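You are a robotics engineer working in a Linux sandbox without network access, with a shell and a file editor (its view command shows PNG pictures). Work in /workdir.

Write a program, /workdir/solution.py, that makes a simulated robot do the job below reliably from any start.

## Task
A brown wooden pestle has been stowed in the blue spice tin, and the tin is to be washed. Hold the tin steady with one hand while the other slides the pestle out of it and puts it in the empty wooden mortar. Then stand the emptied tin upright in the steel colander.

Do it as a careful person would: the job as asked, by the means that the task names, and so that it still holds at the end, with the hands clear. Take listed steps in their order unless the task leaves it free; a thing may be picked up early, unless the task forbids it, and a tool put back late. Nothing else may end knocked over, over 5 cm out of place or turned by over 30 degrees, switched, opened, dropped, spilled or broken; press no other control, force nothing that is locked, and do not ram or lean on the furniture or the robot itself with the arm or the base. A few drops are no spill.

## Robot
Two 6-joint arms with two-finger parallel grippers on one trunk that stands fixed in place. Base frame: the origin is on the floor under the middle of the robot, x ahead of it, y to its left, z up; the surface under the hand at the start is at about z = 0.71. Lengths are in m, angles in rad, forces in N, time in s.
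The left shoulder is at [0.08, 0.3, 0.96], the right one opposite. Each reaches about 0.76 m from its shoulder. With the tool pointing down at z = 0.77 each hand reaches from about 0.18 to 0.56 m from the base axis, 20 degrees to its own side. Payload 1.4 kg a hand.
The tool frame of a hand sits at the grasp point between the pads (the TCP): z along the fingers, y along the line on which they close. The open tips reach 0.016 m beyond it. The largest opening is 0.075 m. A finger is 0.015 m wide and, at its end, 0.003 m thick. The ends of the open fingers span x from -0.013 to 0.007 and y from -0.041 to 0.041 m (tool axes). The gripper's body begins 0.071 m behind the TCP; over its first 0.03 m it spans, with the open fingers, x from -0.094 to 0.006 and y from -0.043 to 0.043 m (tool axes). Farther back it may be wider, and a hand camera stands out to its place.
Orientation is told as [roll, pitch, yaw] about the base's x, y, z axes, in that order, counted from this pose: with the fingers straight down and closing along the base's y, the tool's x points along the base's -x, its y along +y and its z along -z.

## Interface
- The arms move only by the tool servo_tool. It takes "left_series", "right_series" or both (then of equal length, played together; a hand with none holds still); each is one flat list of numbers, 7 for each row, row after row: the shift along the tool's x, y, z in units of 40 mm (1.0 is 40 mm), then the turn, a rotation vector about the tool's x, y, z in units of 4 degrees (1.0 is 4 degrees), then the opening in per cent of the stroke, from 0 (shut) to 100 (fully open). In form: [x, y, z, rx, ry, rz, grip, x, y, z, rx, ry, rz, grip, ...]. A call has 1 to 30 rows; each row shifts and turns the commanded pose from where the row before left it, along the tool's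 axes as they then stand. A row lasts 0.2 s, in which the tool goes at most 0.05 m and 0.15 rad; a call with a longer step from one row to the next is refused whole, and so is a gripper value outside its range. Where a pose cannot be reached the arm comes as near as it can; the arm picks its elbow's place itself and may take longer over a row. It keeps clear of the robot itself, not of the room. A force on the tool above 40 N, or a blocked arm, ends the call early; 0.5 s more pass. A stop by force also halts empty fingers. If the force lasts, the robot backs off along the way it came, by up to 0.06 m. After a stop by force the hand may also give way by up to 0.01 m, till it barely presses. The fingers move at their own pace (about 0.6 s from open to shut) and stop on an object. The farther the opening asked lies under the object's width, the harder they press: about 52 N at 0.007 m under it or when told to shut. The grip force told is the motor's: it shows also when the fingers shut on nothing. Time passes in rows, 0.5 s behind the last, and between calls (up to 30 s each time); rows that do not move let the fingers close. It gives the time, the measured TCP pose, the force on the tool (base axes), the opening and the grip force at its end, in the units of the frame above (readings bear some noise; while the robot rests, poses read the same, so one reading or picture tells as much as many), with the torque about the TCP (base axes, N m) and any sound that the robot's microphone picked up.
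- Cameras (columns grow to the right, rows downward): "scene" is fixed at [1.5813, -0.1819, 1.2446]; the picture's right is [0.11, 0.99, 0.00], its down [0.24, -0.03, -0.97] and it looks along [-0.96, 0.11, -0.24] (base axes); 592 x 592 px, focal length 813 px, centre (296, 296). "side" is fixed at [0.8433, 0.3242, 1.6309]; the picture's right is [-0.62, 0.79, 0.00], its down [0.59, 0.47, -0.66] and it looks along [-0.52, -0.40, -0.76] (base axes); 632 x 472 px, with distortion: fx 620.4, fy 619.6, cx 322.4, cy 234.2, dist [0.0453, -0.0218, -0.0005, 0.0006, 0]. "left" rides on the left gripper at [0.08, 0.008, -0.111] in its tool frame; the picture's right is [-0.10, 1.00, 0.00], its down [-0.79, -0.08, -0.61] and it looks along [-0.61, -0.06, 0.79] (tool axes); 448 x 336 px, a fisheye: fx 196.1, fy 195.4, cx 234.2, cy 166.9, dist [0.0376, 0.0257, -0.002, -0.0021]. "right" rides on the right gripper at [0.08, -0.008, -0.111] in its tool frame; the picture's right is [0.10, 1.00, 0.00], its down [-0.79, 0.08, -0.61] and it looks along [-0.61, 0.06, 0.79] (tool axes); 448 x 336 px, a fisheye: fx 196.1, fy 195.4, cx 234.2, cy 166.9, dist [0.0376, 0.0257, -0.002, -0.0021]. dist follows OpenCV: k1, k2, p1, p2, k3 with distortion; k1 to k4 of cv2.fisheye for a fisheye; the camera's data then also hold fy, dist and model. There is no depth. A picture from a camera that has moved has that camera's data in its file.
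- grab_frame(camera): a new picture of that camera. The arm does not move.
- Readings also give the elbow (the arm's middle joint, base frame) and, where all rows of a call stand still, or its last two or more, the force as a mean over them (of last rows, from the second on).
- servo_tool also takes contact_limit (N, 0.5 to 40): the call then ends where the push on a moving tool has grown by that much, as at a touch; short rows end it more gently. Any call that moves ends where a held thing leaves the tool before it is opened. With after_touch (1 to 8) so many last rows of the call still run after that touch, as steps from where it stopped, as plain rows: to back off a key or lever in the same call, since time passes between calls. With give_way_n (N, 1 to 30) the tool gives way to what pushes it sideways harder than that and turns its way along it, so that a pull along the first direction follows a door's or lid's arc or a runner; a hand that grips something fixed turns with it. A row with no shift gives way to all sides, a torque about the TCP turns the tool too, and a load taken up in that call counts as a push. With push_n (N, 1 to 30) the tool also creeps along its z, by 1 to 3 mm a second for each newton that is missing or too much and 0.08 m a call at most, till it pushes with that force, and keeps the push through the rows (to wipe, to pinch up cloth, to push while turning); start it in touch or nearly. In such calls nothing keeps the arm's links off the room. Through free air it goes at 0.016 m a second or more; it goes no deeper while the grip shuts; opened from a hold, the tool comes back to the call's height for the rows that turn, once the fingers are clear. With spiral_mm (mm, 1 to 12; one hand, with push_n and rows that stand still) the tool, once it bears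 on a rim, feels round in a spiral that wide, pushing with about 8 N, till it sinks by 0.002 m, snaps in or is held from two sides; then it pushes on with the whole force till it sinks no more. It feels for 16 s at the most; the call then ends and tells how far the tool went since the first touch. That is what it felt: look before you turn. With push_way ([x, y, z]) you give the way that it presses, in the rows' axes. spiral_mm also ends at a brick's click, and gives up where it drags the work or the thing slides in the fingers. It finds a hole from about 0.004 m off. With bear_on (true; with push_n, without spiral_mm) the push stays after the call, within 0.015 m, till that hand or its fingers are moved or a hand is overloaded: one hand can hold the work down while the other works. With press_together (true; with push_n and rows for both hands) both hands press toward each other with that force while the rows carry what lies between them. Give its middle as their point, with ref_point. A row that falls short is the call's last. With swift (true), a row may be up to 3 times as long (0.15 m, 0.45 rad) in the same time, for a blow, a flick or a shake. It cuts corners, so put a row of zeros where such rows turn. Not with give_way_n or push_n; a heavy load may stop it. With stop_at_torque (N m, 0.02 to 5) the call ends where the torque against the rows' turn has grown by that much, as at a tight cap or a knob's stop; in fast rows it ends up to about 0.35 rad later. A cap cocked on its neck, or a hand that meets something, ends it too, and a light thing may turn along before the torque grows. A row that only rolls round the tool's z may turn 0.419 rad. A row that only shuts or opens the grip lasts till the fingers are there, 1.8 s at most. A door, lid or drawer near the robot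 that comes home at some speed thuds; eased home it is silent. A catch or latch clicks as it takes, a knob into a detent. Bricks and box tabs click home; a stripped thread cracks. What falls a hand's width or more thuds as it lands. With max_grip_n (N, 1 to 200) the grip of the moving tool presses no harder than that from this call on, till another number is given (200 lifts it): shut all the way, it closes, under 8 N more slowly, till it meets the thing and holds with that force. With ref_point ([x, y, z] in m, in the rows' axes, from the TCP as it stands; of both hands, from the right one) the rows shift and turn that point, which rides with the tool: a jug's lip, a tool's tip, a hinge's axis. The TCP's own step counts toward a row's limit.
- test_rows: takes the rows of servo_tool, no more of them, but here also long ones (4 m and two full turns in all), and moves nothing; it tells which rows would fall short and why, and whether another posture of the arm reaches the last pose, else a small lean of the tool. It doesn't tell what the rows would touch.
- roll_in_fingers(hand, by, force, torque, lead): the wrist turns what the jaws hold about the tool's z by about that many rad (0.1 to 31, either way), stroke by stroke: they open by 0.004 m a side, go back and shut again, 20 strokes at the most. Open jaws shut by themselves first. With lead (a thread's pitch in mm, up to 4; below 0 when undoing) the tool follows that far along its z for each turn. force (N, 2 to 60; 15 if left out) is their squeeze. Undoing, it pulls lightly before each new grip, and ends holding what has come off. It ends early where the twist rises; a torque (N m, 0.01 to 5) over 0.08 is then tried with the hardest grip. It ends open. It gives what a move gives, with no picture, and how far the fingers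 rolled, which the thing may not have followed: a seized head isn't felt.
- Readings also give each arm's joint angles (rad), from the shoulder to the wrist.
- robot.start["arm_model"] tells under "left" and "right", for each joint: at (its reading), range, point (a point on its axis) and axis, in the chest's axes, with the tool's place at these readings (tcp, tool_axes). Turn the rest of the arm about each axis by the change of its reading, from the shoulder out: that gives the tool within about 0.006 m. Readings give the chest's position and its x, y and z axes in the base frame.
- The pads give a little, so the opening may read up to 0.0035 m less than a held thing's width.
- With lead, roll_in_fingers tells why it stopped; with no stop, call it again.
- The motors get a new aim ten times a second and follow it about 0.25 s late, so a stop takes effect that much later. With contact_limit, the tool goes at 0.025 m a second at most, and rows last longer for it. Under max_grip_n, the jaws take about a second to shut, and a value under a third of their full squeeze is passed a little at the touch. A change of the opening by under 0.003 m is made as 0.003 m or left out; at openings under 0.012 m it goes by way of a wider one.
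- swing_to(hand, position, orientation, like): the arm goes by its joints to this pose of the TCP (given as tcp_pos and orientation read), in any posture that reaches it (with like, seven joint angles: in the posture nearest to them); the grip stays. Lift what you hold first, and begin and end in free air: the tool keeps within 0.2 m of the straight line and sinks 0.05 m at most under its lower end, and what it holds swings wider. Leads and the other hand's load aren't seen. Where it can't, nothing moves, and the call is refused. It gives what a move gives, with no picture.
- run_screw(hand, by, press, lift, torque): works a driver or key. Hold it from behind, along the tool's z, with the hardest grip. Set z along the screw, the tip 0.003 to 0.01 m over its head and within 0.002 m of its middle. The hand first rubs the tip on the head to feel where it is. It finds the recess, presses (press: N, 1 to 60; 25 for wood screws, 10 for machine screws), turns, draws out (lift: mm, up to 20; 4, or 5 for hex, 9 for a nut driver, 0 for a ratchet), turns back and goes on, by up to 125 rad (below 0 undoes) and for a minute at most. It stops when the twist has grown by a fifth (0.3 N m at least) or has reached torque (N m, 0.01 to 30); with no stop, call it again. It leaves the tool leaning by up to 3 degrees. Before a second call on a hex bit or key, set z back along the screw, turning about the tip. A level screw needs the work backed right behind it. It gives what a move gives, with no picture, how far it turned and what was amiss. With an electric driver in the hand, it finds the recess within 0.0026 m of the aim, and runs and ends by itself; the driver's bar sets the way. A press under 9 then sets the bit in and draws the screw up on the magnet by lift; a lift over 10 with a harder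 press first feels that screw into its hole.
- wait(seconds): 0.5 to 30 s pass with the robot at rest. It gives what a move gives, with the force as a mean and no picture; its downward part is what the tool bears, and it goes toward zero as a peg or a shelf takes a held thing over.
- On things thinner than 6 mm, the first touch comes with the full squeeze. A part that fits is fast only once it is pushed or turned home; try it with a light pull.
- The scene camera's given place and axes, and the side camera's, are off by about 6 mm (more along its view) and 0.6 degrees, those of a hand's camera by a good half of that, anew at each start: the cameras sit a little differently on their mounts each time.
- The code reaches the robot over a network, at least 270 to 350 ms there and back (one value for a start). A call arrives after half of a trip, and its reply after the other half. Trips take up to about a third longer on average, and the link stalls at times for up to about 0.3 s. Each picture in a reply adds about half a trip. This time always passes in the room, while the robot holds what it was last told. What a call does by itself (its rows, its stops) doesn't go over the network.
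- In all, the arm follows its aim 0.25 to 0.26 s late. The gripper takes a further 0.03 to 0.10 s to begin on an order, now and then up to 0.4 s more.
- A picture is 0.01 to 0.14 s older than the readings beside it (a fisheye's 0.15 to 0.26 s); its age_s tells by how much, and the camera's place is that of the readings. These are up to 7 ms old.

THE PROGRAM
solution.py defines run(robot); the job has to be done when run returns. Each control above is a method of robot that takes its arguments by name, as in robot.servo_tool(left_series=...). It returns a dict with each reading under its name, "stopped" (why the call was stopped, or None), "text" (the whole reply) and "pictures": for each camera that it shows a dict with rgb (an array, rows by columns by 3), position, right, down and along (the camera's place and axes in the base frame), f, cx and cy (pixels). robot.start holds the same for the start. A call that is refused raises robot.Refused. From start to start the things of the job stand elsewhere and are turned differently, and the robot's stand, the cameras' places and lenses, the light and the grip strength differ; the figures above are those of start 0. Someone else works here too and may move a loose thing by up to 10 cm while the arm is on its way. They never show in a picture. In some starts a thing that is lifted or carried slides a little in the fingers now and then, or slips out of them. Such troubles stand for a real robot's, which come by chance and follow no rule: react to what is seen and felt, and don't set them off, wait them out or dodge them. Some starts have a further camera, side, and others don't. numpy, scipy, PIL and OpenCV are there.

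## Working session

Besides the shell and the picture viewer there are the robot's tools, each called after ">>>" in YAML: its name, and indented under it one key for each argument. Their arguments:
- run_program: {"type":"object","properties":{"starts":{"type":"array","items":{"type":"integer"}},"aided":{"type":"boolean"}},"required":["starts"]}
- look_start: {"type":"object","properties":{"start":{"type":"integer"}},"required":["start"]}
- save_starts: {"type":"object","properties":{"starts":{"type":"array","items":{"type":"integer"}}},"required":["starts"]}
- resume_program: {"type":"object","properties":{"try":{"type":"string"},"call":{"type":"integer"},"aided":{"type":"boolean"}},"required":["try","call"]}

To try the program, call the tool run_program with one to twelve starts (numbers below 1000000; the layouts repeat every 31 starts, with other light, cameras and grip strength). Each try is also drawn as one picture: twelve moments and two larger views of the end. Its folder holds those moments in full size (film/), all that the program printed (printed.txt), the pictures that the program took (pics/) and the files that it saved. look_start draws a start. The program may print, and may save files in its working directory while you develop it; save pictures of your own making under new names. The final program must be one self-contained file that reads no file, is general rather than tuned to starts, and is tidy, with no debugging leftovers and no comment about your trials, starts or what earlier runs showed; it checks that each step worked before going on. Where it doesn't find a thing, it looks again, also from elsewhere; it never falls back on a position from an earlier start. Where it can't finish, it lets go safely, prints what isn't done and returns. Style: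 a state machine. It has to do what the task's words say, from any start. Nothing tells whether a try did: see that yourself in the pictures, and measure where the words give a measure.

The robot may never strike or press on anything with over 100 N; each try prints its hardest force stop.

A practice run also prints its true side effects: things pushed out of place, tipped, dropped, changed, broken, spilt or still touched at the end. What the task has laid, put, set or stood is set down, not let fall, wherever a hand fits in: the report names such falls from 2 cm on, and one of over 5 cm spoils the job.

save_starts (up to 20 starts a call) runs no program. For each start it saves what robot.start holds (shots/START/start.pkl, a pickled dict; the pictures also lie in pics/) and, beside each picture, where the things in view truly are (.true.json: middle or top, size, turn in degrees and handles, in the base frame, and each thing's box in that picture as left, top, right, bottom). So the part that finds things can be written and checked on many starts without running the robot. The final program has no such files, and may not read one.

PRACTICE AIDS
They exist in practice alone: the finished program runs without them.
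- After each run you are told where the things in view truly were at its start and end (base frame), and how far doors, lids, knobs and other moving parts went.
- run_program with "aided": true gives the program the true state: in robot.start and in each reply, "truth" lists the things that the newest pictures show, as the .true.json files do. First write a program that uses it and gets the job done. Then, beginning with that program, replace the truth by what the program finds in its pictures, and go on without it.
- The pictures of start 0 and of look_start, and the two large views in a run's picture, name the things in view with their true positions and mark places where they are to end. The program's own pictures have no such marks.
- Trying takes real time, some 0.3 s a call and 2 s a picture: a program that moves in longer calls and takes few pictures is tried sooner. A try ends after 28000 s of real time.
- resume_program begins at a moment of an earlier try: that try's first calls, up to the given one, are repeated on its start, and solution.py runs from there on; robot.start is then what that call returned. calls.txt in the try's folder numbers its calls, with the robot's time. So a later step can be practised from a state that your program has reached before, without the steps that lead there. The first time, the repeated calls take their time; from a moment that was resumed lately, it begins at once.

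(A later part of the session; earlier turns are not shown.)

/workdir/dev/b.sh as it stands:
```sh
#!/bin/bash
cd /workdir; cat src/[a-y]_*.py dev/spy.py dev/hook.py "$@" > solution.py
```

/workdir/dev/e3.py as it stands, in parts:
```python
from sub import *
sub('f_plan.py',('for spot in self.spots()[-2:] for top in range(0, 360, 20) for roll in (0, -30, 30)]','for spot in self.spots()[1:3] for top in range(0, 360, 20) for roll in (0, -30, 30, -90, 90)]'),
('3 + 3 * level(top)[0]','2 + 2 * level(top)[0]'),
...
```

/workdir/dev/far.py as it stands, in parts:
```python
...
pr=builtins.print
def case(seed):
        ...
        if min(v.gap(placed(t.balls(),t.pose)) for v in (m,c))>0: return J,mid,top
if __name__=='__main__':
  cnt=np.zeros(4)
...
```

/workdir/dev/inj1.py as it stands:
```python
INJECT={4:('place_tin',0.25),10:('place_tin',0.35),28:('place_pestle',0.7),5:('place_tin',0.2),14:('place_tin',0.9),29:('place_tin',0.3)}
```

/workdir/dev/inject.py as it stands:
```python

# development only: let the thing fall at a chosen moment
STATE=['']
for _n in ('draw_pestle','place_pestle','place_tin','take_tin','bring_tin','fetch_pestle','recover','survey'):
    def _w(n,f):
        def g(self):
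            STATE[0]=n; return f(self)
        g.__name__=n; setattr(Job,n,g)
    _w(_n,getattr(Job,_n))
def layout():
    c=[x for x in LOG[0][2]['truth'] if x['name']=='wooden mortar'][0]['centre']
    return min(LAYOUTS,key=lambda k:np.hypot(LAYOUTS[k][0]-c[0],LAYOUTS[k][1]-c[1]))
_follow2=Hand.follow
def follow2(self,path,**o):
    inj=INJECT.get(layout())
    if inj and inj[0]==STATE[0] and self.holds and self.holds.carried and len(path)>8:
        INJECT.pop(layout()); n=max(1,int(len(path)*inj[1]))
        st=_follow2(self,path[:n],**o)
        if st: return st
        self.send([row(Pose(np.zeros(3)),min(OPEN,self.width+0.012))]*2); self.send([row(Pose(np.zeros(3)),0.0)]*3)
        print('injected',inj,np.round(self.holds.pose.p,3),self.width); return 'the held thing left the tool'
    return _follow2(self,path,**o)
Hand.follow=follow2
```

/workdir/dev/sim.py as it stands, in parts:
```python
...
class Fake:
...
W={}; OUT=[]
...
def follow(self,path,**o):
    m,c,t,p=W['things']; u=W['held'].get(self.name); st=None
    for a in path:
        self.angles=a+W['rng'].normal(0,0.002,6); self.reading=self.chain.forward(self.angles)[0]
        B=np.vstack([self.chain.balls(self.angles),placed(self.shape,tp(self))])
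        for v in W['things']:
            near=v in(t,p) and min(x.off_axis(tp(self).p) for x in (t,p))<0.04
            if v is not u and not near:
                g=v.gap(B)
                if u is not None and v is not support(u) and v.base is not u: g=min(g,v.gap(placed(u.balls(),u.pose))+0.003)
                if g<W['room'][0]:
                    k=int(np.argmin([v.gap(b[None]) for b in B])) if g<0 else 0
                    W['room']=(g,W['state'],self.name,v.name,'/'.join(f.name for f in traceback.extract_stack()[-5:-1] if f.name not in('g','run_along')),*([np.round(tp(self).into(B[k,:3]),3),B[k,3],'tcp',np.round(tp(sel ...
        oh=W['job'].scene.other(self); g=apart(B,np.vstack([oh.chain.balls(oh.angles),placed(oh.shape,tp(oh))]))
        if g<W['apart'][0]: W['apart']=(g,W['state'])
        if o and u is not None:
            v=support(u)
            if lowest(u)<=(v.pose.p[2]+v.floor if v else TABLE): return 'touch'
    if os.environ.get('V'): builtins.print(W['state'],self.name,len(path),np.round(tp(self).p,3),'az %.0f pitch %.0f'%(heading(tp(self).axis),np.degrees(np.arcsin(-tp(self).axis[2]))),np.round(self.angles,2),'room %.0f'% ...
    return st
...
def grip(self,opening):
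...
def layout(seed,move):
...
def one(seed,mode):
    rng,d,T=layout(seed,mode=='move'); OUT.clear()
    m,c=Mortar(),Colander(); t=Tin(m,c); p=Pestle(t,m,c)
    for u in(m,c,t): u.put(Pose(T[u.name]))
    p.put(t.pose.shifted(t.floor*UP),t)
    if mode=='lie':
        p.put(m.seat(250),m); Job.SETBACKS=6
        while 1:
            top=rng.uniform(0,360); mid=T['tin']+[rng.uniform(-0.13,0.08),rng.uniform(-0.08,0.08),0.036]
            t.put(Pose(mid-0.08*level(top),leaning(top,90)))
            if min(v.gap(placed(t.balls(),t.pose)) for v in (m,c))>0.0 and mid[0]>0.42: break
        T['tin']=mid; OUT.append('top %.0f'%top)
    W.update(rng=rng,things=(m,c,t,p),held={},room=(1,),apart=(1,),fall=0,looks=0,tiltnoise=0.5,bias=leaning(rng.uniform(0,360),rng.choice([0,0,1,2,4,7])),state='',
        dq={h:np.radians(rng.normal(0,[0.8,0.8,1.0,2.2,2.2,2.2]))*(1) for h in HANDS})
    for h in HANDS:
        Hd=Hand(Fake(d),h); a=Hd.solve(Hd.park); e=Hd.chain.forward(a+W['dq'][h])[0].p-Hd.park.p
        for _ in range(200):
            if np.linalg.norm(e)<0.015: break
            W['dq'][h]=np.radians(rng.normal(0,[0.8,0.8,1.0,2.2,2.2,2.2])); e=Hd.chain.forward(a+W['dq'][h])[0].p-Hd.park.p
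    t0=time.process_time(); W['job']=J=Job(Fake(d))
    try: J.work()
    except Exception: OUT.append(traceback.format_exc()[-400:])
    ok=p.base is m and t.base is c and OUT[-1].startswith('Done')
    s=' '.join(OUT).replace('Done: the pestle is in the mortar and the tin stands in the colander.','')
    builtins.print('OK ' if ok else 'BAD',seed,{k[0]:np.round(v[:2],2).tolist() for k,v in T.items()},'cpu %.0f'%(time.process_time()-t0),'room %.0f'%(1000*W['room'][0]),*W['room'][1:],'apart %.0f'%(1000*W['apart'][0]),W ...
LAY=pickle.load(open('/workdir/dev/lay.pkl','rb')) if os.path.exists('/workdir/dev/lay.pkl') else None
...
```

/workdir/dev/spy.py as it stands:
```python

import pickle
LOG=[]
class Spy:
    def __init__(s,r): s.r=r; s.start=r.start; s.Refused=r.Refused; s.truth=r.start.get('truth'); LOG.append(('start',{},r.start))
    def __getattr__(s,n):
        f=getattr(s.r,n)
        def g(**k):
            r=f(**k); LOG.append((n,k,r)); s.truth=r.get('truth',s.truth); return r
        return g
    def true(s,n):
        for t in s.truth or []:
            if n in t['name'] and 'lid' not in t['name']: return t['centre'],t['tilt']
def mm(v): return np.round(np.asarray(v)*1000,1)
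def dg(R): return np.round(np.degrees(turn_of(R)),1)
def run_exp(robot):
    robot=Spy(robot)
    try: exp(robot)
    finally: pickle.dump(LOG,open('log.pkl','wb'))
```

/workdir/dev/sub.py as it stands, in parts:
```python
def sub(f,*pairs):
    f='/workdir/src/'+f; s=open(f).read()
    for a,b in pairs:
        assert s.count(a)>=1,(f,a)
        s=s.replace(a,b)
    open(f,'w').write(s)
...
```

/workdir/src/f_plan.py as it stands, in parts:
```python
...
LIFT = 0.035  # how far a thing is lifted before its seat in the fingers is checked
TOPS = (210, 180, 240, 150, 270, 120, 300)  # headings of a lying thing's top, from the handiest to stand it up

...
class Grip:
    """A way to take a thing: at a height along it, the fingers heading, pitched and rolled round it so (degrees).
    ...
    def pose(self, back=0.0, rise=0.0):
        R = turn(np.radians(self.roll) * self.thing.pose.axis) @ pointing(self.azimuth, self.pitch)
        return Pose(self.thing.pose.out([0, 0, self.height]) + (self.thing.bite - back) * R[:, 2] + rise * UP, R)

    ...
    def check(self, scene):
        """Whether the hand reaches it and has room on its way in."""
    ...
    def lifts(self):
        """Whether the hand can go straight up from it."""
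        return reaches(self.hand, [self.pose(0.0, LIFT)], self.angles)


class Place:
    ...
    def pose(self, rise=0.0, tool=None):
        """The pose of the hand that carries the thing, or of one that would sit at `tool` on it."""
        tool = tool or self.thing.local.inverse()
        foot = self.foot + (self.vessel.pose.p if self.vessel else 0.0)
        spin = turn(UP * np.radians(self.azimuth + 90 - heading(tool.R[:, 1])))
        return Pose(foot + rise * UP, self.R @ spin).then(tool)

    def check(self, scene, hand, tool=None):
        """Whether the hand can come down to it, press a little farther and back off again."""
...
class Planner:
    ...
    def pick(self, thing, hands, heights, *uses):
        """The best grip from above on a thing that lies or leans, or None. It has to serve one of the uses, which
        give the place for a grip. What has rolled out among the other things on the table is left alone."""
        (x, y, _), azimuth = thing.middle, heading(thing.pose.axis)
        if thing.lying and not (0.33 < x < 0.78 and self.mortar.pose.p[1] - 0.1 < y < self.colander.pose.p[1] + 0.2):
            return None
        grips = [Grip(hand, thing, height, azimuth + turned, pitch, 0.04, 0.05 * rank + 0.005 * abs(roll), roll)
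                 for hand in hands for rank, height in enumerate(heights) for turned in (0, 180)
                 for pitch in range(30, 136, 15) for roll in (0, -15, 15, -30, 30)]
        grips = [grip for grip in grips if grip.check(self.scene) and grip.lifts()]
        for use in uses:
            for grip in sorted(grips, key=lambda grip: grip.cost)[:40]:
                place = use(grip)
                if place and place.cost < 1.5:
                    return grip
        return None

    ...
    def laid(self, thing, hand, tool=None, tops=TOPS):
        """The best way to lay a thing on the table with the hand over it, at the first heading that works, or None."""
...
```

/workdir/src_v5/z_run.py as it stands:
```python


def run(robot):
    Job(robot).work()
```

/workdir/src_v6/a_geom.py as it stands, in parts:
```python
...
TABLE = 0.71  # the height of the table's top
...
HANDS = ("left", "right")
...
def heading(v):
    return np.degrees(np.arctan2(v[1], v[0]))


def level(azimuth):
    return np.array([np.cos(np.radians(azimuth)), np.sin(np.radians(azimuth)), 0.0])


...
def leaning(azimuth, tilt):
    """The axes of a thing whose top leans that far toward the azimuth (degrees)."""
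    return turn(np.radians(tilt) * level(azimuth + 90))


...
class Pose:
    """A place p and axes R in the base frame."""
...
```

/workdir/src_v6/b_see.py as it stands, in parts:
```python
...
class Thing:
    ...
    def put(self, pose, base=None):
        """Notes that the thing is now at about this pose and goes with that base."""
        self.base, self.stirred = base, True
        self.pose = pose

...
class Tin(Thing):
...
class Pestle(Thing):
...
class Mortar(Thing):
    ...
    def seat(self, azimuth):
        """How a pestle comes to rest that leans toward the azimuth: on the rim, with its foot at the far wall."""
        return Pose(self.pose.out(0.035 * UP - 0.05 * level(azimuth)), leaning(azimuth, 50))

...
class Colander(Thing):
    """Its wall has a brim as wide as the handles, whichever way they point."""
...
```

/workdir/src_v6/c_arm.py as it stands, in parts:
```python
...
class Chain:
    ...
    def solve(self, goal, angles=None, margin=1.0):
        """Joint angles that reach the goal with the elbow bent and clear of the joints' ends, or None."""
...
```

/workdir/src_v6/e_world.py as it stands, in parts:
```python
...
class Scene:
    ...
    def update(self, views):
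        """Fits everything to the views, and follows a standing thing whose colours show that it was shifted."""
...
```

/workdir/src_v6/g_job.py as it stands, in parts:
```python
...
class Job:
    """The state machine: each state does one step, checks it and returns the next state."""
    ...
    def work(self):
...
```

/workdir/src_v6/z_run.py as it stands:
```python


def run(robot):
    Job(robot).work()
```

```bash
cd /workdir && ls runs/031_start10 && tail -12 runs/031_start10/trace.txt | cut -c1-400 && tail -5 runs/031_start4/trace.txt | cut -c1-400; tail -5 runs/031_start29/trace.txt | cut -c1-400; cat dev/replay.py | head -60
```

```text
calls.txt
film
film.png
log.pkl
pics
printed.txt
snap.pkl
solution.py
trace.txt
STATE recover #145 cpu 150
STATE survey #145 cpu 150
  #149 look mor 0.71 e[0, -2, 0] | col 0.70 e[0, -4, -1] | tin 0.63 e[-1, -3, -2] t90/91 | pes 0.54 e[0, -2, 1] t50/50 l[1, -3, -7][0.1, 2.7, -0.0] r[3, 4, -3][-1.3, 0.5, 2.5]
  #149 look mor 0.71 e[0, -2, 0] | col 0.70 e[0, -4, -1] | tin 0.63 e[-1, -3, -2] t90/91 | pes 0.55 e[0, -2, 1] t50/50 l[1, -3, -7][0.1, 2.7, -0.0] r[3, 4, -3][-1.3, 0.5, 2.4]
  #149 look mor 0.71 e[0, -2, 0] | col 0.71 e[0, -4, -1] | tin 0.07 e[-10, 2, 45] t0/91 | pes 0.54 e[0, -2, 1] t50/50 l[1, -4, -7][0.1, 2.7, 0.0] r[3, 4, -3][-1.3, 0.5, 2.5]
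  #149 look mor 0.71 e[0, -2, 0] | col 0.70 e[0, -4, -1] | tin 0.57 e[-19, 3, -1] t90/91 | pes 0.54 e[0, -2, 1] t50/50 l[1, -3, -7][0.1, 2.7, -0.0] r[3, 4, -3][-1.3, 0.5, 2.4]
  #149 look mor 0.70 e[0, -2, 0] | col 0.70 e[0, -4, -1] | tin 0.63 e[-1, -3, -2] t91/91 | pes 0.54 e[0, -2, 1] t50/50 l[2, -3, -7][0.1, 2.7, -0.0] r[3, 4, -3][-1.3, 0.5, 2.4]
STATE take_tin #149 cpu 160
STATE bring_tin #149 cpu 161
bring_tin: no hand can get at the tin
STATE give_up #149 cpu 171
Not done: the tin does not stand in the colander.
STATE take_tin #145 cpu 118
STATE bring_tin #145 cpu 119
bring_tin: no hand can get at the tin
STATE give_up #145 cpu 123
Not done: the tin does not stand in the colander.
STATE take_tin #145 cpu 121
STATE bring_tin #145 cpu 122
bring_tin: no hand can get at the tin
STATE give_up #145 cpu 126
Not done: the tin does not stand in the colander.
from lib import *
class End(BaseException): pass
class Replay:
    class Refused(Exception): pass
    def __init__(s,run):
        s.L=pickle.load(open(glob.glob('/workdir/runs/%s*/log.pkl'%run)[0],'rb')); s.start=s.L[0][2]; s.i=0; s.stop=10**9
    def __getattr__(s,n):
        def g(**k):
            if n=='test_rows' and (s.i+1>=len(s.L) or s.L[s.i+1][0]!=n): return {'text':'every row is in reach'}
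            s.i+=1
            while s.i<len(s.L) and s.L[s.i][0]=='test_rows' and n!='test_rows': s.i+=1
            if s.i>=len(s.L) or s.i>s.stop: raise End()
            if s.L[s.i][0]!=n: print('replay differs at',s.i,s.L[s.i][0],n); raise End()
            return s.L[s.i][2]
        return g
def truth(L,i,name):
    for j in range(i,-1,-1):
        for x in L[j][2].get('truth') or []:
            if x['name']==name: return x
def snapviews(run,n):
    """views and sightings of the look that ended with call n, as fitted"""
    d=glob.glob('/workdir/runs/%s*/'%run)[0]; L=pickle.load(open(d+'log.pkl','rb')); S=[s for s in pickle.load(open(d+'snap.pkl','rb')) if s['n']==n+1][-1]
    V={}
    for j,c in enumerate(S['cams']):
        pic=L[n-len(S['cams'])+1+j][2]['pictures'][c]; b=S['bodies'][c]
        V[c]=View(pic,Body(Pose(*S['after']['bodies'][c]),0,0),Pose(b[3],b[4])); V[c].hide_behind(S['balls'])
    T={};sights=[]
    m,c=Mortar(),Colander(); ti=Tin(m,c)
    for t in(m,c,ti,Pestle(ti,m,c)):
        if S['after']['things'][t.name] is None: continue
        t.pose=Pose(*S['after']['things'][t.name]); T[t.name]=t
        for v in V.values():
            s=Sighting(v,t,Body(t.pose,0,0),0.01); s.measure(3); sights.append(s)
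    return V,T,sights,L
```

View /workdir/runs/031_start10/film.png

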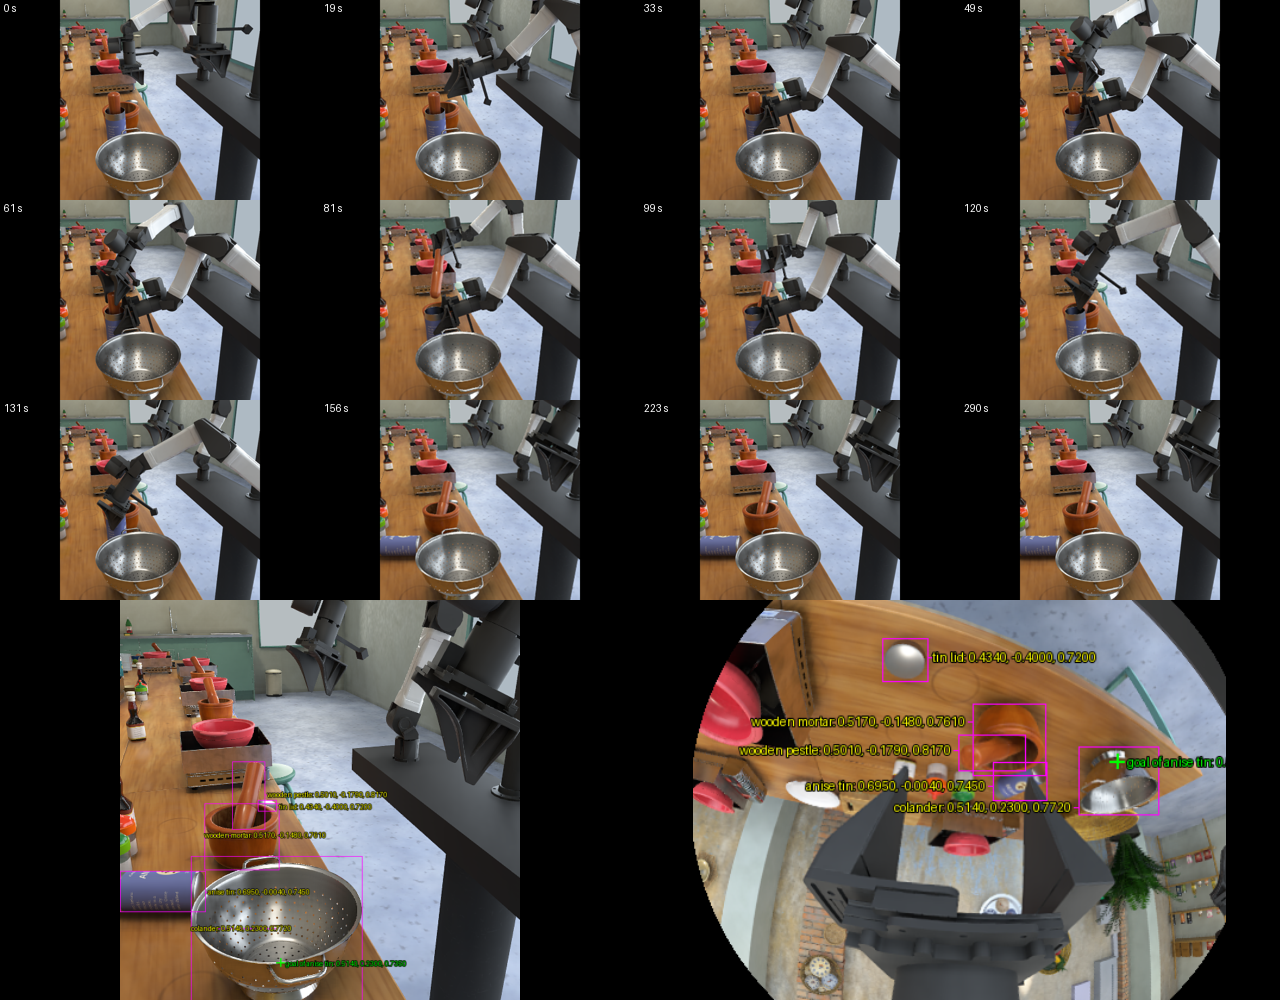

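```bash
cd /workdir/dev && cat > far3.py <<'EOF'
from far import *
CASES={10:((0.695,-0.004),-18,(0.501,-0.179)),5:((0.755,-0.052),-22,(0.602,-0.25)),29:((0.693,-0.123),-32,(0.596,-0.234)),4:((0.641,-0.2),-13,(0.568,-0.285))}
def real(seed):
    rng,d,T=layout(seed,False); J=Job(Fake(d)); m,c,t,p=J.scene.things
    for u in(m,c): u.put(Pose(T[u.name]))
    mid,top,pp=CASES[seed]; mid=np.array([*mid,TABLE+0.036])
    p.put(m.seat(heading(np.array(pp)-m.pose.p[:2])),m)
    for h in J.hands: h.angles=h.solve(h.park); h.reading=h.park
    t.put(Pose(mid-0.08*level(top),leaning(top,90)))
    return J,mid,top
if __name__=='__main__':
  for seed in CASES:
    J,mid,top=real(seed); t=J.tin
    G=[Grip(h,t,hh,top+tu,pi,0.04,0,r) for h in J.hands for hh in (0.1,0.12,0.08,0.135,0.05,0.025) for tu in (0,180) for pi in range(30,136,15) for r in (0,-15,15,-30,30)]
    R=[g for g in G if g.hand.solve(g.pose()) is not None]
    K=[g for g in R if g.check(J.scene)]; L=[g for g in K if g.lifts()]
    pr(seed,len(R),len(K),len(L))
    for g in sorted(L,key=lambda g:g.cost)[:8]:
        pl=[J.plan.laid(t,g.hand,g.tool,[tp_]) for tp_ in range(0,360,30)]
        pr('   ',g.hand.name,g.height,round(g.azimuth-top),g.pitch,g.roll,round(g.cost,2),[(30*i,round(p.cost,1)) for i,p in enumerate(pl) if p])
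EOF
python far3.py
```

```text
10 29 14 14
    left 0.025 0 45 15 0.63 [(0, np.float64(0.2)), (30, np.float64(0.3)), (330, np.float64(0.6))]
    right 0.025 0 45 30 0.64 [(0, np.float64(0.2)), (30, np.float64(0.3)), (60, np.float64(0.7)), (330, np.float64(0.6))]
    right 0.05 0 45 30 0.68 [(0, np.float64(0.3)), (30, np.float64(0.3)), (60, np.float64(0.7)), (330, np.float64(0.5))]
    right 0.025 0 30 30 0.73 []
    left 0.025 0 30 30 0.73 []
    right 0.05 0 30 30 0.74 []
    left 0.05 0 30 30 0.77 []
    left 0.05 0 30 15 0.79 []
5 3 3 3
    right 0.025 0 30 30 0.78 []
    right 0.025 0 45 30 1.11 [(0, np.float64(0.1)), (30, np.float64(0.1)), (60, np.float64(0.1)), (90, np.float64(0.1)), (330, np.float64(0.1))]
    right 0.05 0 30 30 1.15 []
29 31 0 0
4 79 0 0
```

```bash
cd /workdir/dev && python - <<'EOF'
from sub import *
sub('f_plan.py',("TOPS = (210, 180, 240, 150, 270, 120, 300)  # headings of a lying thing's top, from the handiest to stand it up",
"TOPS = (210, 180, 240, 150, 270, 120, 300, 330, 30)  # headings of a lying thing's top, from the handiest to stand it up"))
EOF
awk 'length>120' ../src/*.py
cat > far4.py <<'EOF'
from far3 import *
import sim
def go(seed,J0,mid,top):
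    rng,d,T=layout(seed,False); OUT.clear()
    m,c=Mortar(),Colander(); t=Tin(m,c); p=Pestle(t,m,c)
    for u in(m,c): u.put(Pose(T[u.name]))
    p.put(J0.pestle.pose,m); t.put(J0.tin.pose); Job.SETBACKS=6
    W.update(rng=rng,things=(m,c,t,p),held={},room=(1,),apart=(1,),fall=0,looks=0,tiltnoise=0.5,bias=np.eye(3),state='',dq={h:np.radians(rng.normal(0,[0.4,0.4,0.5,1.5,1.5,1.5])) for h in HANDS})
    t0=time.process_time(); W['job']=J=Job(Fake(d))
    try: J.work()
    except Exception: OUT.append(traceback.format_exc()[-400:])
    ok=p.base is m and t.base is c and OUT[-1].startswith('Done')
    s=' '.join(OUT).replace('Done: the pestle is in the mortar and the tin stands in the colander.','')
    pr('OK ' if ok else 'BAD',seed,np.round(mid[:2],2),round(top),'cpu %.0f'%(time.process_time()-t0),'room %.0f'%(1000*W['room'][0]),*W['room'][1:4],'|',s[:330],flush=True)
for a in sys.argv[1:]:
    if a[0]=='r': go(int(a[1:]),*real(int(a[1:])))
    else: go(int(a),*case(int(a)))
EOF
(python far4.py r10 0 2 4 5 7 12 13 > /tmp/f0.txt & python far4.py r5 1 16 18 21 22 23 30 > /tmp/f1.txt; wait) ; cat /tmp/f0.txt /tmp/f1.txt
```

```text
BAD 10 [ 0.7 -0. ] -18 cpu 55 room 3 bring_tin left mortar | take_tin bring_tin <l-17/45 0.9> [lay 330] take_tin bring_tin <l-30/75 1.1> bring_tin: there is no better place for the tin recover place_tin bring_tin [lay 270] bring_tin: the left hand has no free way to [0.52 0.04 0.79] recover place_tin bring_tin [lay 270] bring_tin: the left hand has no free way to [0.52 0.04 0.79] give_up 
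OK  0 [ 0.63 -0.03] 7 cpu 49 room 6 bring_tin right colander | take_tin bring_tin <r7/45 0.2> [lay 120] take_tin bring_tin <r299/90 0.5> [lay 210] take_tin <l-150/120 0.5> place_tin bring_tin [stand] take_tin <l-30/55 0.1> place_tin finish 
OK  2 [ 0.69 -0.15] -51 cpu 31 room 8 bring_tin left tin | take_tin bring_tin <r128/90 1.4> [lay 150] take_tin bring_tin <l330/45 0.1> [stand] take_tin <l-40/55 0.1> place_tin finish 
OK  4 [0.65 0.11] 49 cpu 44 room 7 bring_tin left colander | take_tin bring_tin <l229/120 1.0> [lay 30] take_tin bring_tin <l30/90 0.4> [lay 240] take_tin bring_tin <r59/45 0.1> [stand] take_tin <l-30/55 0.1> place_tin finish 
BAD 5 [0.73 0.06] 13 cpu 24 room 40 bring_tin left colander | take_tin bring_tin bring_tin: no hand can get at the tin recover take_tin bring_tin bring_tin: no hand can get at the tin recover take_tin bring_tin bring_tin: no hand can get at the tin recover take_tin give_up Not done: the tin does not stand in the colander.
BAD 7 [0.76 0.02] 12 cpu 19 room 20 bring_tin right pestle | take_tin bring_tin bring_tin: no hand can get at the tin recover take_tin bring_tin bring_tin: no hand can get at the tin recover take_tin bring_tin bring_tin: no hand can get at the tin recover take_tin give_up Not done: the tin does not stand in the colander.
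OK  12 [ 0.68 -0.07] -29 cpu 49 room 8 place_tin left tin | take_tin bring_tin <r-29/45 0.7> [lay 120] take_tin bring_tin <l300/75 0.5> [lay 210] take_tin bring_tin <l28/45 0.1> [stand] take_tin <l-30/55 0.1> place_tin finish 
OK  13 [0.69 0.09] -5 cpu 35 room 2 bring_tin left colander | take_tin bring_tin <l-4/45 1.2> [lay 300] bring_tin: the left hand has no free way to [0.44 0.   0.78] recover place_tin bring_tin [lay 300] take_tin bring_tin <r120/90 0.1> [lay 210] take_tin bring_tin <r30/45 0.1> [stand] take_tin <l-40/55 0.1> place_tin finish 
BAD 5 [ 0.76 -0.05] -22 cpu 17 room 40 bring_tin left colander | take_tin bring_tin bring_tin: no hand can get at the tin recover take_tin bring_tin bring_tin: no hand can get at the tin recover take_tin bring_tin bring_tin: no hand can get at the tin recover take_tin give_up Not done: the tin does not stand in the colander.
BAD 1 [ 0.77 -0.01] 4 cpu 18 room 32 bring_tin left colander | take_tin bring_tin bring_tin: no hand can get at the tin recover take_tin bring_tin bring_tin: no hand can get at the tin recover take_tin bring_tin bring_tin: no hand can get at the tin recover take_tin give_up Not done: the tin does not stand in the colander.
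OK  16 [ 0.73 -0.15] 9 cpu 45 room 5 bring_tin right pestle | take_tin bring_tin <r8/45 0.4> [lay 300] take_tin bring_tin <r119/90 0.4> [lay 210] take_tin bring_tin <r30/45 0.1> [stand] take_tin <l-40/35 1.0> place_tin finish 
OK  18 [ 0.68 -0.09] -41 cpu 36 room 9 place_tin left tin | take_tin bring_tin <r-41/45 1.0> [lay 120] take_tin bring_tin <l300/75 0.5> [stand] take_tin <l-30/55 0.1> place_tin finish 
OK  21 [ 0.75 -0.1 ] 52 cpu 39 room 8 bring_tin right tin | take_tin bring_tin <r51/45 1.1> [lay 300] take_tin bring_tin <r119/90 0.3> [lay 210] take_tin bring_tin <r29/45 0.1> [stand] take_tin <l-50/55 0.1> place_tin finish 
OK  22 [ 0.72 -0.13] -47 cpu 27 room 10 place_tin left tin | take_tin bring_tin <r133/105 1.8> [lay 150] take_tin bring_tin <l329/45 0.1> [stand] take_tin <l40/55 0.3> place_tin finish 
OK  23 [0.68 0.01] 20 cpu 45 room -3 bring_tin right colander | take_tin bring_tin <r19/45 0.4> [lay 120] take_tin bring_tin <r298/90 0.4> [lay 210] take_tin bring_tin <r29/45 0.2> [stand] take_tin <l-40/55 0.1> place_tin finish 
OK  30 [ 0.72 -0.01] -1 cpu 33 room 5 bring_tin left colander | take_tin bring_tin <l-1/45 1.0> [lay 300] take_tin bring_tin <r-58/105 0.5> [stand] take_tin <l-40/55 0.1> place_tin finish 
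```

```bash
cd /workdir && echo "INJECT={0:('place_tin',0.2),1:('place_tin',0.3),2:('place_tin',0.25),6:('place_tin',0.3),7:('place_tin',0.2),10:('place_tin',0.35)}" > dev/inj1.py && bash dev/b.sh dev/layouts.txt dev/inject.py dev/inj1.py
```

```text
(no output)
```

>>> run_program:
  starts: [0,1,2,6,7,10]
  aided: true

```text
start 0: the program ran to its end; ended at 497 s after 313 calls; force stops 0; side effects: none; picture: runs/032_start0/film.png
truly, at the start (base frame, m): anise tin middle [0.54, -0.045, 0.79], turned -90.0 degrees; wooden pestle middle [0.54, -0.045, 0.826], turned -90.0 degrees; wooden mortar middle [0.514, -0.242, 0.761], turned 46.0 degrees; colander middle [0.443, 0.179, 0.772], turned -178.0 degrees; tin lid middle [0.42, -0.445, 0.72], turned -90.0 degrees; jar lid middle [0.765, -0.287, 0.785], turned -20.0 degrees; bottle cap middle [0.774, -0.387, 0.902], turned -90.0 degrees; sugar jar middle [0.764, -0.287, 0.746], turned -20.0 degrees; jar lid middle [0.769, -0.198, 0.785], turned -80.0 degrees; fish sauce bottle middle [0.774, -0.387, 0.81], turned -90.0 degrees; salt jar middle [0.769, -0.197, 0.746], turned -80.0 degrees; wind guard middle [0.45, -0.715, 0.809], turned -90.0 degrees; clay pot middle [0.445, -0.735, 0.844], turned -115.0 degrees
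truly, at the end (base frame, m): anise tin middle [0.446, 0.18, 0.812], turned -90.0 degrees; wooden pestle middle [0.498, -0.273, 0.818], turned -102.0 degrees; wooden mortar middle [0.514, -0.242, 0.761], turned 46.0 degrees; colander middle [0.443, 0.179, 0.772], turned -178.0 degrees; tin lid middle [0.42, -0.445, 0.72], turned -90.0 degrees
truly, parts that move: cartridge cover turns from 0 (shut) to 100 (open) degrees: -0 at the start, -0 to -0 on the way, -0 at the end
#114 injected ('place_tin', 0.2) [ 0.541 -0.044  0.837] 0.0
#114 place_tin: the tin slipped out of the left hand
#313 Done: the pestle is in the mortar and the tin stands in the colander.

start 1: the program ran to its end; ended at 216 s after 150 calls; force stops 0; side effects: caddy tipped; caddy was dropped, not set down; picture: runs/032_start1/film.png
truly, at the start (base frame, m): anise tin middle [0.674, 0.0, 0.79], turned -90.0 degrees; wooden pestle middle [0.674, 0.0, 0.826], turned -90.0 degrees; wooden mortar middle [0.611, -0.189, 0.761], turned 62.0 degrees; colander middle [0.511, 0.244, 0.772], turned -99.0 degrees; tin lid middle [0.554, -0.4, 0.72], turned -90.0 degrees; wind guard middle [0.5, -0.715, 0.809], turned -90.0 degrees; clay pot middle [0.495, -0.735, 0.844], turned -115.0 degrees
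truly, at the end (base frame, m): anise tin middle [0.789, -0.054, 0.745], turned -114.0 degrees; wooden pestle middle [0.608, -0.224, 0.817], turned -86.0 degrees; wooden mortar middle [0.611, -0.189, 0.761], turned 62.0 degrees; colander middle [0.511, 0.244, 0.772], turned -99.0 degrees; tin lid middle [0.554, -0.4, 0.72], turned -90.0 degrees
truly, parts that move: cartridge cover turns from 0 (shut) to 100 (open) degrees: -0 at the start, -0 to -0 on the way, -0 at the end
#119 injected ('place_tin', 0.3) [0.671 0.    0.878] 0.0
#119 place_tin: the tin slipped out of the left hand
#126 bring_tin: no hand can get at the tin
#130 bring_tin: no hand can get at the tin
#134 bring_tin: no hand can get at the tin
#138 bring_tin: no hand can get at the tin
#142 bring_tin: no hand can get at the tin
#146 bring_tin: no hand can get at the tin
#150 bring_tin: no hand can get at the tin
#150 Not done: the tin does not stand in the colander.

start 2: the program ran to its end; ended at 448 s after 315 calls; force stops 0; side effects: none; picture: runs/032_start2/film.png
truly, at the start (base frame, m): anise tin middle [0.59, -0.062, 0.79], turned -90.0 degrees; wooden pestle middle [0.59, -0.062, 0.826], turned -90.0 degrees; wooden mortar middle [0.63, -0.314, 0.761], turned -4.0 degrees; colander middle [0.486, 0.251, 0.772], turned -161.0 degrees
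truly, at the end (base frame, m): anise tin middle [0.487, 0.25, 0.812], turned 68.0 degrees; wooden pestle middle [0.602, -0.334, 0.818], turned -95.0 degrees; wooden mortar middle [0.63, -0.314, 0.761], turned -4.0 degrees; colander middle [0.486, 0.251, 0.772], turned -161.0 degrees; tin lid middle [0.47, -0.462, 0.72], turned -90.0 degrees
#114 injected ('place_tin', 0.25) [ 0.587 -0.06   0.85 ] 0.0
#114 place_tin: the tin slipped out of the left hand
#315 Done: the pestle is in the mortar and the tin stands in the colander.

start 6: the program ran to its end; ended at 542 s after 354 calls; force stops 0; side effects: none; picture: runs/032_start6/film.png
truly, at the start (base frame, m): anise tin middle [0.54, -0.093, 0.79], turned -90.0 degrees; wooden pestle middle [0.54, -0.093, 0.826], turned -90.0 degrees; wooden mortar middle [0.506, -0.252, 0.761], turned 2.0 degrees; colander middle [0.452, 0.215, 0.772], turned -68.0 degrees
truly, at the end (base frame, m): anise tin middle [0.449, 0.215, 0.812], turned 103.0 degrees; wooden pestle middle [0.485, -0.281, 0.818], turned -91.0 degrees; wooden mortar middle [0.506, -0.252, 0.761], turned 2.0 degrees; colander middle [0.452, 0.215, 0.772], turned -68.0 degrees; tin lid middle [0.42, -0.493, 0.72], turned -90.0 degrees
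#114 injected ('place_tin', 0.3) [ 0.531 -0.074  0.879] 0.0
#114 place_tin: the tin slipped out of the left hand
#354 Done: the pestle is in the mortar and the tin stands in the colander.

start 7: the program ran to its end; ended at 294 s after 187 calls; force stops 0; side effects: caddy tipped; picture: runs/032_start7/film.png
truly, at the start (base frame, m): anise tin middle [0.636, 0.0, 0.79], turned -90.0 degrees; wooden pestle middle [0.636, 0.0, 0.826], turned -90.0 degrees; wooden mortar middle [0.492, -0.195, 0.761], turned 126.0 degrees; colander middle [0.499, 0.331, 0.772], turned 136.0 degrees; tin lid middle [0.516, -0.4, 0.72], turned -90.0 degrees; wind guard middle [0.5, -0.715, 0.809], turned -90.0 degrees; clay pot middle [0.495, -0.735, 0.844], turned -115.0 degrees
truly, at the end (base frame, m): anise tin middle [0.858, 0.133, 0.745], turned -125.0 degrees; wooden pestle middle [0.487, -0.229, 0.818], turned -110.0 degrees; wooden mortar middle [0.492, -0.195, 0.761], turned 125.0 degrees; colander middle [0.499, 0.331, 0.772], turned 136.0 degrees; tin lid middle [0.516, -0.4, 0.72], turned -90.0 degrees
truly, parts that move: cartridge cover turns from 0 (shut) to 100 (open) degrees: -0 at the start, -0 to -0 on the way, -0 at the end
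#127 injected ('place_tin', 0.2) [0.629 0.006 0.857] 0.0
#127 place_tin: the tin slipped out of the left hand
#160 bring_tin: the tin slipped out of the right hand
#167 bring_tin: no hand can get at the tin
#171 bring_tin: no hand can get at the tin
#175 bring_tin: no hand can get at the tin
#179 bring_tin: no hand can get at the tin
#183 bring_tin: no hand can get at the tin
#187 bring_tin: no hand can get at the tin
#187 Not done: the tin does not stand in the colander.

start 10: the program ran to its end; ended at 298 s after 222 calls; force stops 0; side effects: none; picture: runs/032_start10/film.png
truly, at the start (base frame, m): anise tin middle [0.554, 0.0, 0.79], turned -90.0 degrees; wooden pestle middle [0.554, 0.0, 0.826], turned -90.0 degrees; wooden mortar middle [0.517, -0.148, 0.761], turned 11.0 degrees; colander middle [0.514, 0.23, 0.772], turned -90.0 degrees; tin lid middle [0.434, -0.4, 0.72], turned -90.0 degrees; bottle cap middle [0.788, -0.342, 0.902], turned -90.0 degrees; jar lid middle [0.779, -0.242, 0.785], turned -20.0 degrees; fish sauce bottle middle [0.788, -0.342, 0.81], turned -90.0 degrees; sugar jar middle [0.778, -0.242, 0.746], turned -20.0 degrees; jar lid middle [0.783, -0.153, 0.785], turned -80.0 degrees; wind guard middle [0.5, -0.715, 0.809], turned -90.0 degrees; salt jar middle [0.783, -0.152, 0.746], turned -80.0 degrees; clay pot middle [0.495, -0.735, 0.844], turned -115.0 degrees
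truly, at the end (base frame, m): anise tin middle [0.516, 0.23, 0.812], turned 74.0 degrees; wooden pestle middle [0.51, -0.182, 0.818], turned -85.0 degrees; wooden mortar middle [0.517, -0.148, 0.761], turned 11.0 degrees; colander middle [0.513, 0.23, 0.772], turned -91.0 degrees; tin lid middle [0.434, -0.4, 0.72], turned -90.0 degrees
#118 injected ('place_tin', 0.35) [0.549 0.038 0.89 ] 0.0
#118 place_tin: the tin slipped out of the left hand
#222 Done: the pestle is in the mortar and the tin stands in the colander.
```

```bash
cd /workdir && grep -n -v "look mor" runs/032_start7/trace.txt | sed -n 1,200p | cut -c1-260 | tail -42 | head -30; grep "#1[45][0-9] \|#160 " runs/032_start7/trace.txt | grep look | tail -14 | cut -c1-220; sed -n 150,162p runs/032_start7/calls.txt | cut -c1-250
```

```text
113:  #140 r n4 at [ 0.664 -0.048  0.791] miss [ 2.  -0.1 -0.8] [-0.4  0.   0.2] F [0.9, -0.4, 2.3] w 0.0745 
115:  #144 r n3 at [ 0.675 -0.04   0.77 ] miss [ 0.4 -0.6  0. ] [0.3 0.1 0.1] F [-7.9, -4.3, 0.8] w 0.0745 
117:  #148 r n3 at [ 0.686 -0.035  0.747] miss [-0.5  1.5  0.5] [ 0.2  0.1 -0.1] F [-13.8, -8.2, 3.7] w 0.0745 
120: took 0.0705 56.7
121:  #156 r n4 at [ 0.68  -0.038  0.769] miss [-4.5 12.2  8.1] [-2.  -0.6 -0. ] F [9.6, 5.1, -4.4] w 0.0705 
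125: place tin [0.521 0.046 0.746] az -59.806276874577236 lean 150 cost 0.61
126:  #160 r n68 at [ 0.681 -0.04   0.813] miss [-189.1   26.5  -77.2] [  51.4   -0.8 -167.7] F [-6.7, -3.2, -0.9] w 0.0 stopped in row 5 (right hand): the held thing left the tool; the commanded pose is now the measured one
127:bring_tin: the tin slipped out of the right hand
128:STATE recover #160 cpu 49
129:  #162 r n6 at [ 0.654 -0.053  0.855] miss [-2.3  2.3  2.9] [-0.5 -0.2 -0.1] F [3.1, 2.1, -1.2] w 0.0751 
130:  #163 r n25 at [ 0.3   -0.322  1.052] miss [-0.6 -1.7 -2.1] [ 0.  -0.9  0.2] F [2.9, 0.0, 3.1] w 0.0751 
131:STATE survey #163 cpu 50
136:STATE take_tin #167 cpu 58
137:STATE bring_tin #167 cpu 58
138:bring_tin: no hand can get at the tin
139:STATE recover #167 cpu 58
140:STATE survey #167 cpu 58
145:STATE take_tin #171 cpu 66
146:STATE bring_tin #171 cpu 66
147:bring_tin: no hand can get at the tin
148:STATE recover #171 cpu 66
149:STATE survey #171 cpu 66
154:STATE take_tin #175 cpu 75
155:STATE bring_tin #175 cpu 75
156:bring_tin: no hand can get at the tin
157:STATE recover #175 cpu 75
158:STATE survey #175 cpu 75
163:STATE take_tin #179 cpu 83
164:STATE bring_tin #179 cpu 83
165:bring_tin: no hand can get at the tin
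  #143 look mor 0.62 e[3, 3, 1] | col 0.49 e[1, 0, -1] | tin 0.72 e[2, 1, -1] t91/91 | pes 0.63 e[3, 2, -1] t50/50 r[6, -6, -20][-3.6, 3.8, 4.0]
  #147 look mor 0.59 e[3, 2, 1] | col 0.50 e[1, 0, -1] | tin 0.71 e[2, 1, -1] t91/91 | pes 0.65 e[3, 2, -1] t50/50 r[6, -6, -20][-3.9, 4.0, 4.1]
  #151 look mor 0.52 e[4, 3, 1] | col 0.49 e[1, 0, -1] | tin 0.65 e[2, 2, -1] t91/91 | pes 0.64 e[3, 2, -1] t50/50 r[5, -7, -19][-2.7, 4.0, 4.2]
  #155 look mor 0.50 e[4, 3, 1] | col 0.49 e[1, 0, -1] | tin 0.65 e[2, 1, -1] t91/91 | pes 0.64 e[3, 2, -1] t50/50 r[4, -7, -19][-2.6, 4.0, 4.2]
  #159 look mor 0.60 e[3, 2, 1] | col 0.47 e[1, 0, -1] | tin 0.65 e[2, 1, -1] t92/92 ih[-2, -4, 23] | pes 0.66 e[3, 2, -1] t50/50 r[4, -7, -20][-2.2, 4.6, 4.2]
  #159 look mor 0.60 e[3, 2, 1] | col 0.47 e[1, 0, -1] | tin 0.65 e[2, 1, -1] t92/92 ih[-2, -4, 23] | pes 0.65 e[3, 2, -1] t50/50 r[3, -7, -20][-2.2, 4.7, 4.2]
  #159 look mor 0.60 e[3, 2, 1] | col 0.47 e[1, 0, -1] | tin 0.37 e[-33, 27, 1] t93/92 ih[-2, -4, 67] | pes 0.66 e[3, 2, -1] t50/50 r[4, -7, -19][-2.3, 4.9, 4.2]
150 212.9 s grab_frame
151 213.5 s grab_frame
152 215.9 s servo_tool
153 216.3 s grab_frame
154 216.9 s grab_frame
155 217.4 s grab_frame
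156 219.6 s servo_tool
157 219.9 s grab_frame
158 220.6 s grab_frame
159 221.2 s grab_frame
160 228.4 s servo_tool
161 230.3 s servo_tool
162 232.4 s servo_tool
```

View /workdir/runs/032_start7/film.png

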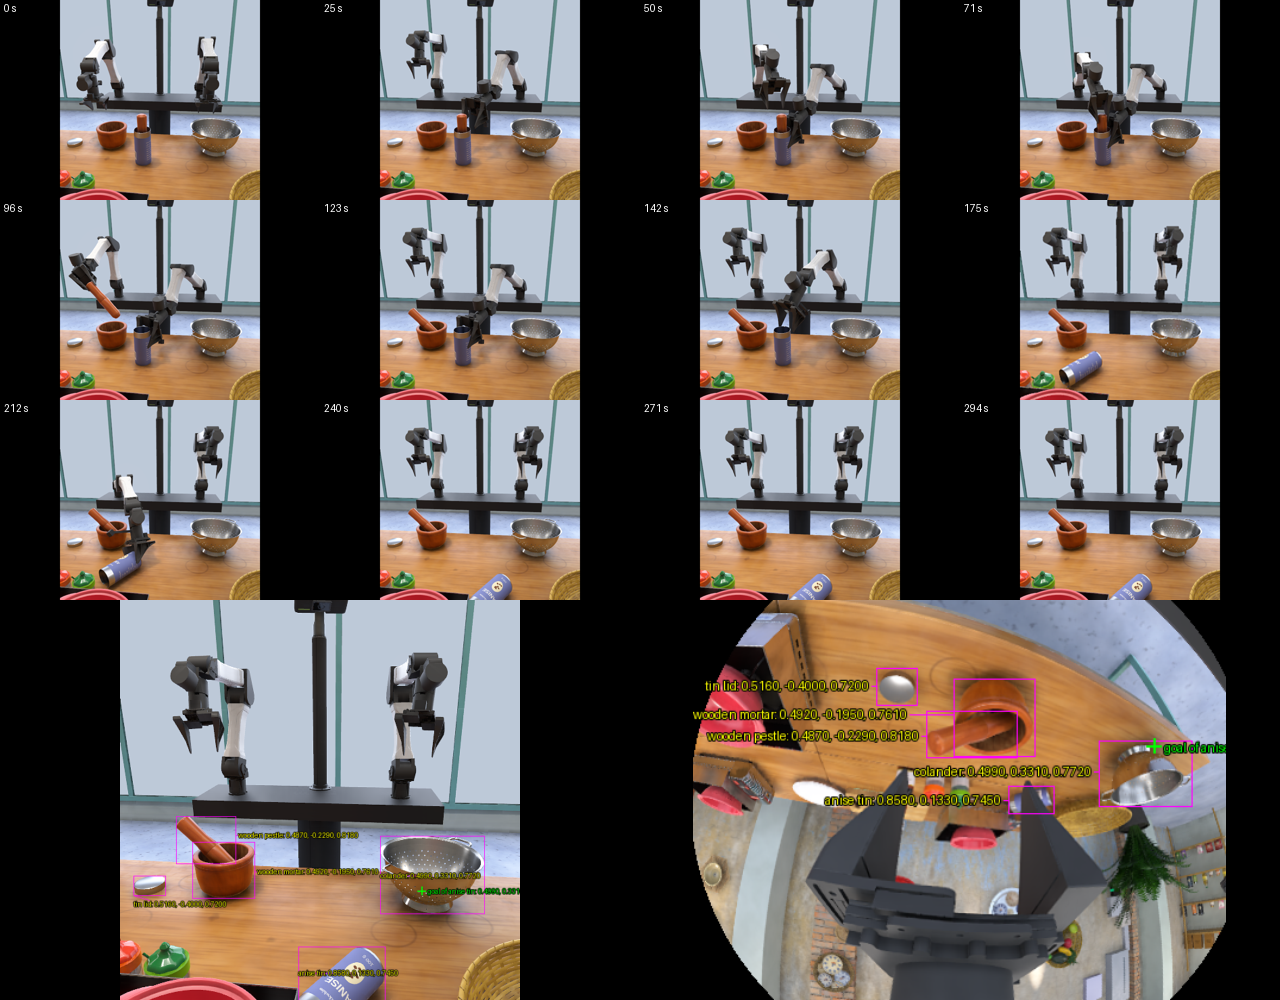

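```bash
cd /workdir/dev && python - <<'EOF'
from sub import *
sub('f_plan.py',("0.05 * rank + 0.005 * abs(roll), roll)","0.03 * rank ** 2 + abs(roll) / 200, roll)"),
("""give the place for a grip. What has rolled out among the other things on the table is left alone.\"\"\"""",
"""give the place for a grip; the heights come in their order of preference.
        What has rolled out among the other things on the table is left alone.\"\"\""""))
EOF
cd /workdir && awk 'length>120' src/*.py; bash dev/build.sh src/z_run.py && cp solution.py dev/final_candidate_3.py && md5sum solution.py && python -m pyflakes solution.py 2>&1 | head; cd dev && (python sim.py still 0:16 > /tmp/s0.txt & python sim.py still 16:31 > /tmp/s1.txt; wait); cat /tmp/s0.txt /tmp/s1.txt | cut -c1-3 | sort | uniq -c; cat /tmp/s0.txt /tmp/s1.txt | grep -o "room -\?[0-9]*" | sort -k2 -n | head -4
```

```text
1bad40cb882d1430f7bea2a9c06cb430  solution.py
python3.13: No module named pyflakes
     31 OK 
room 
room 2
room 3
room 6
```

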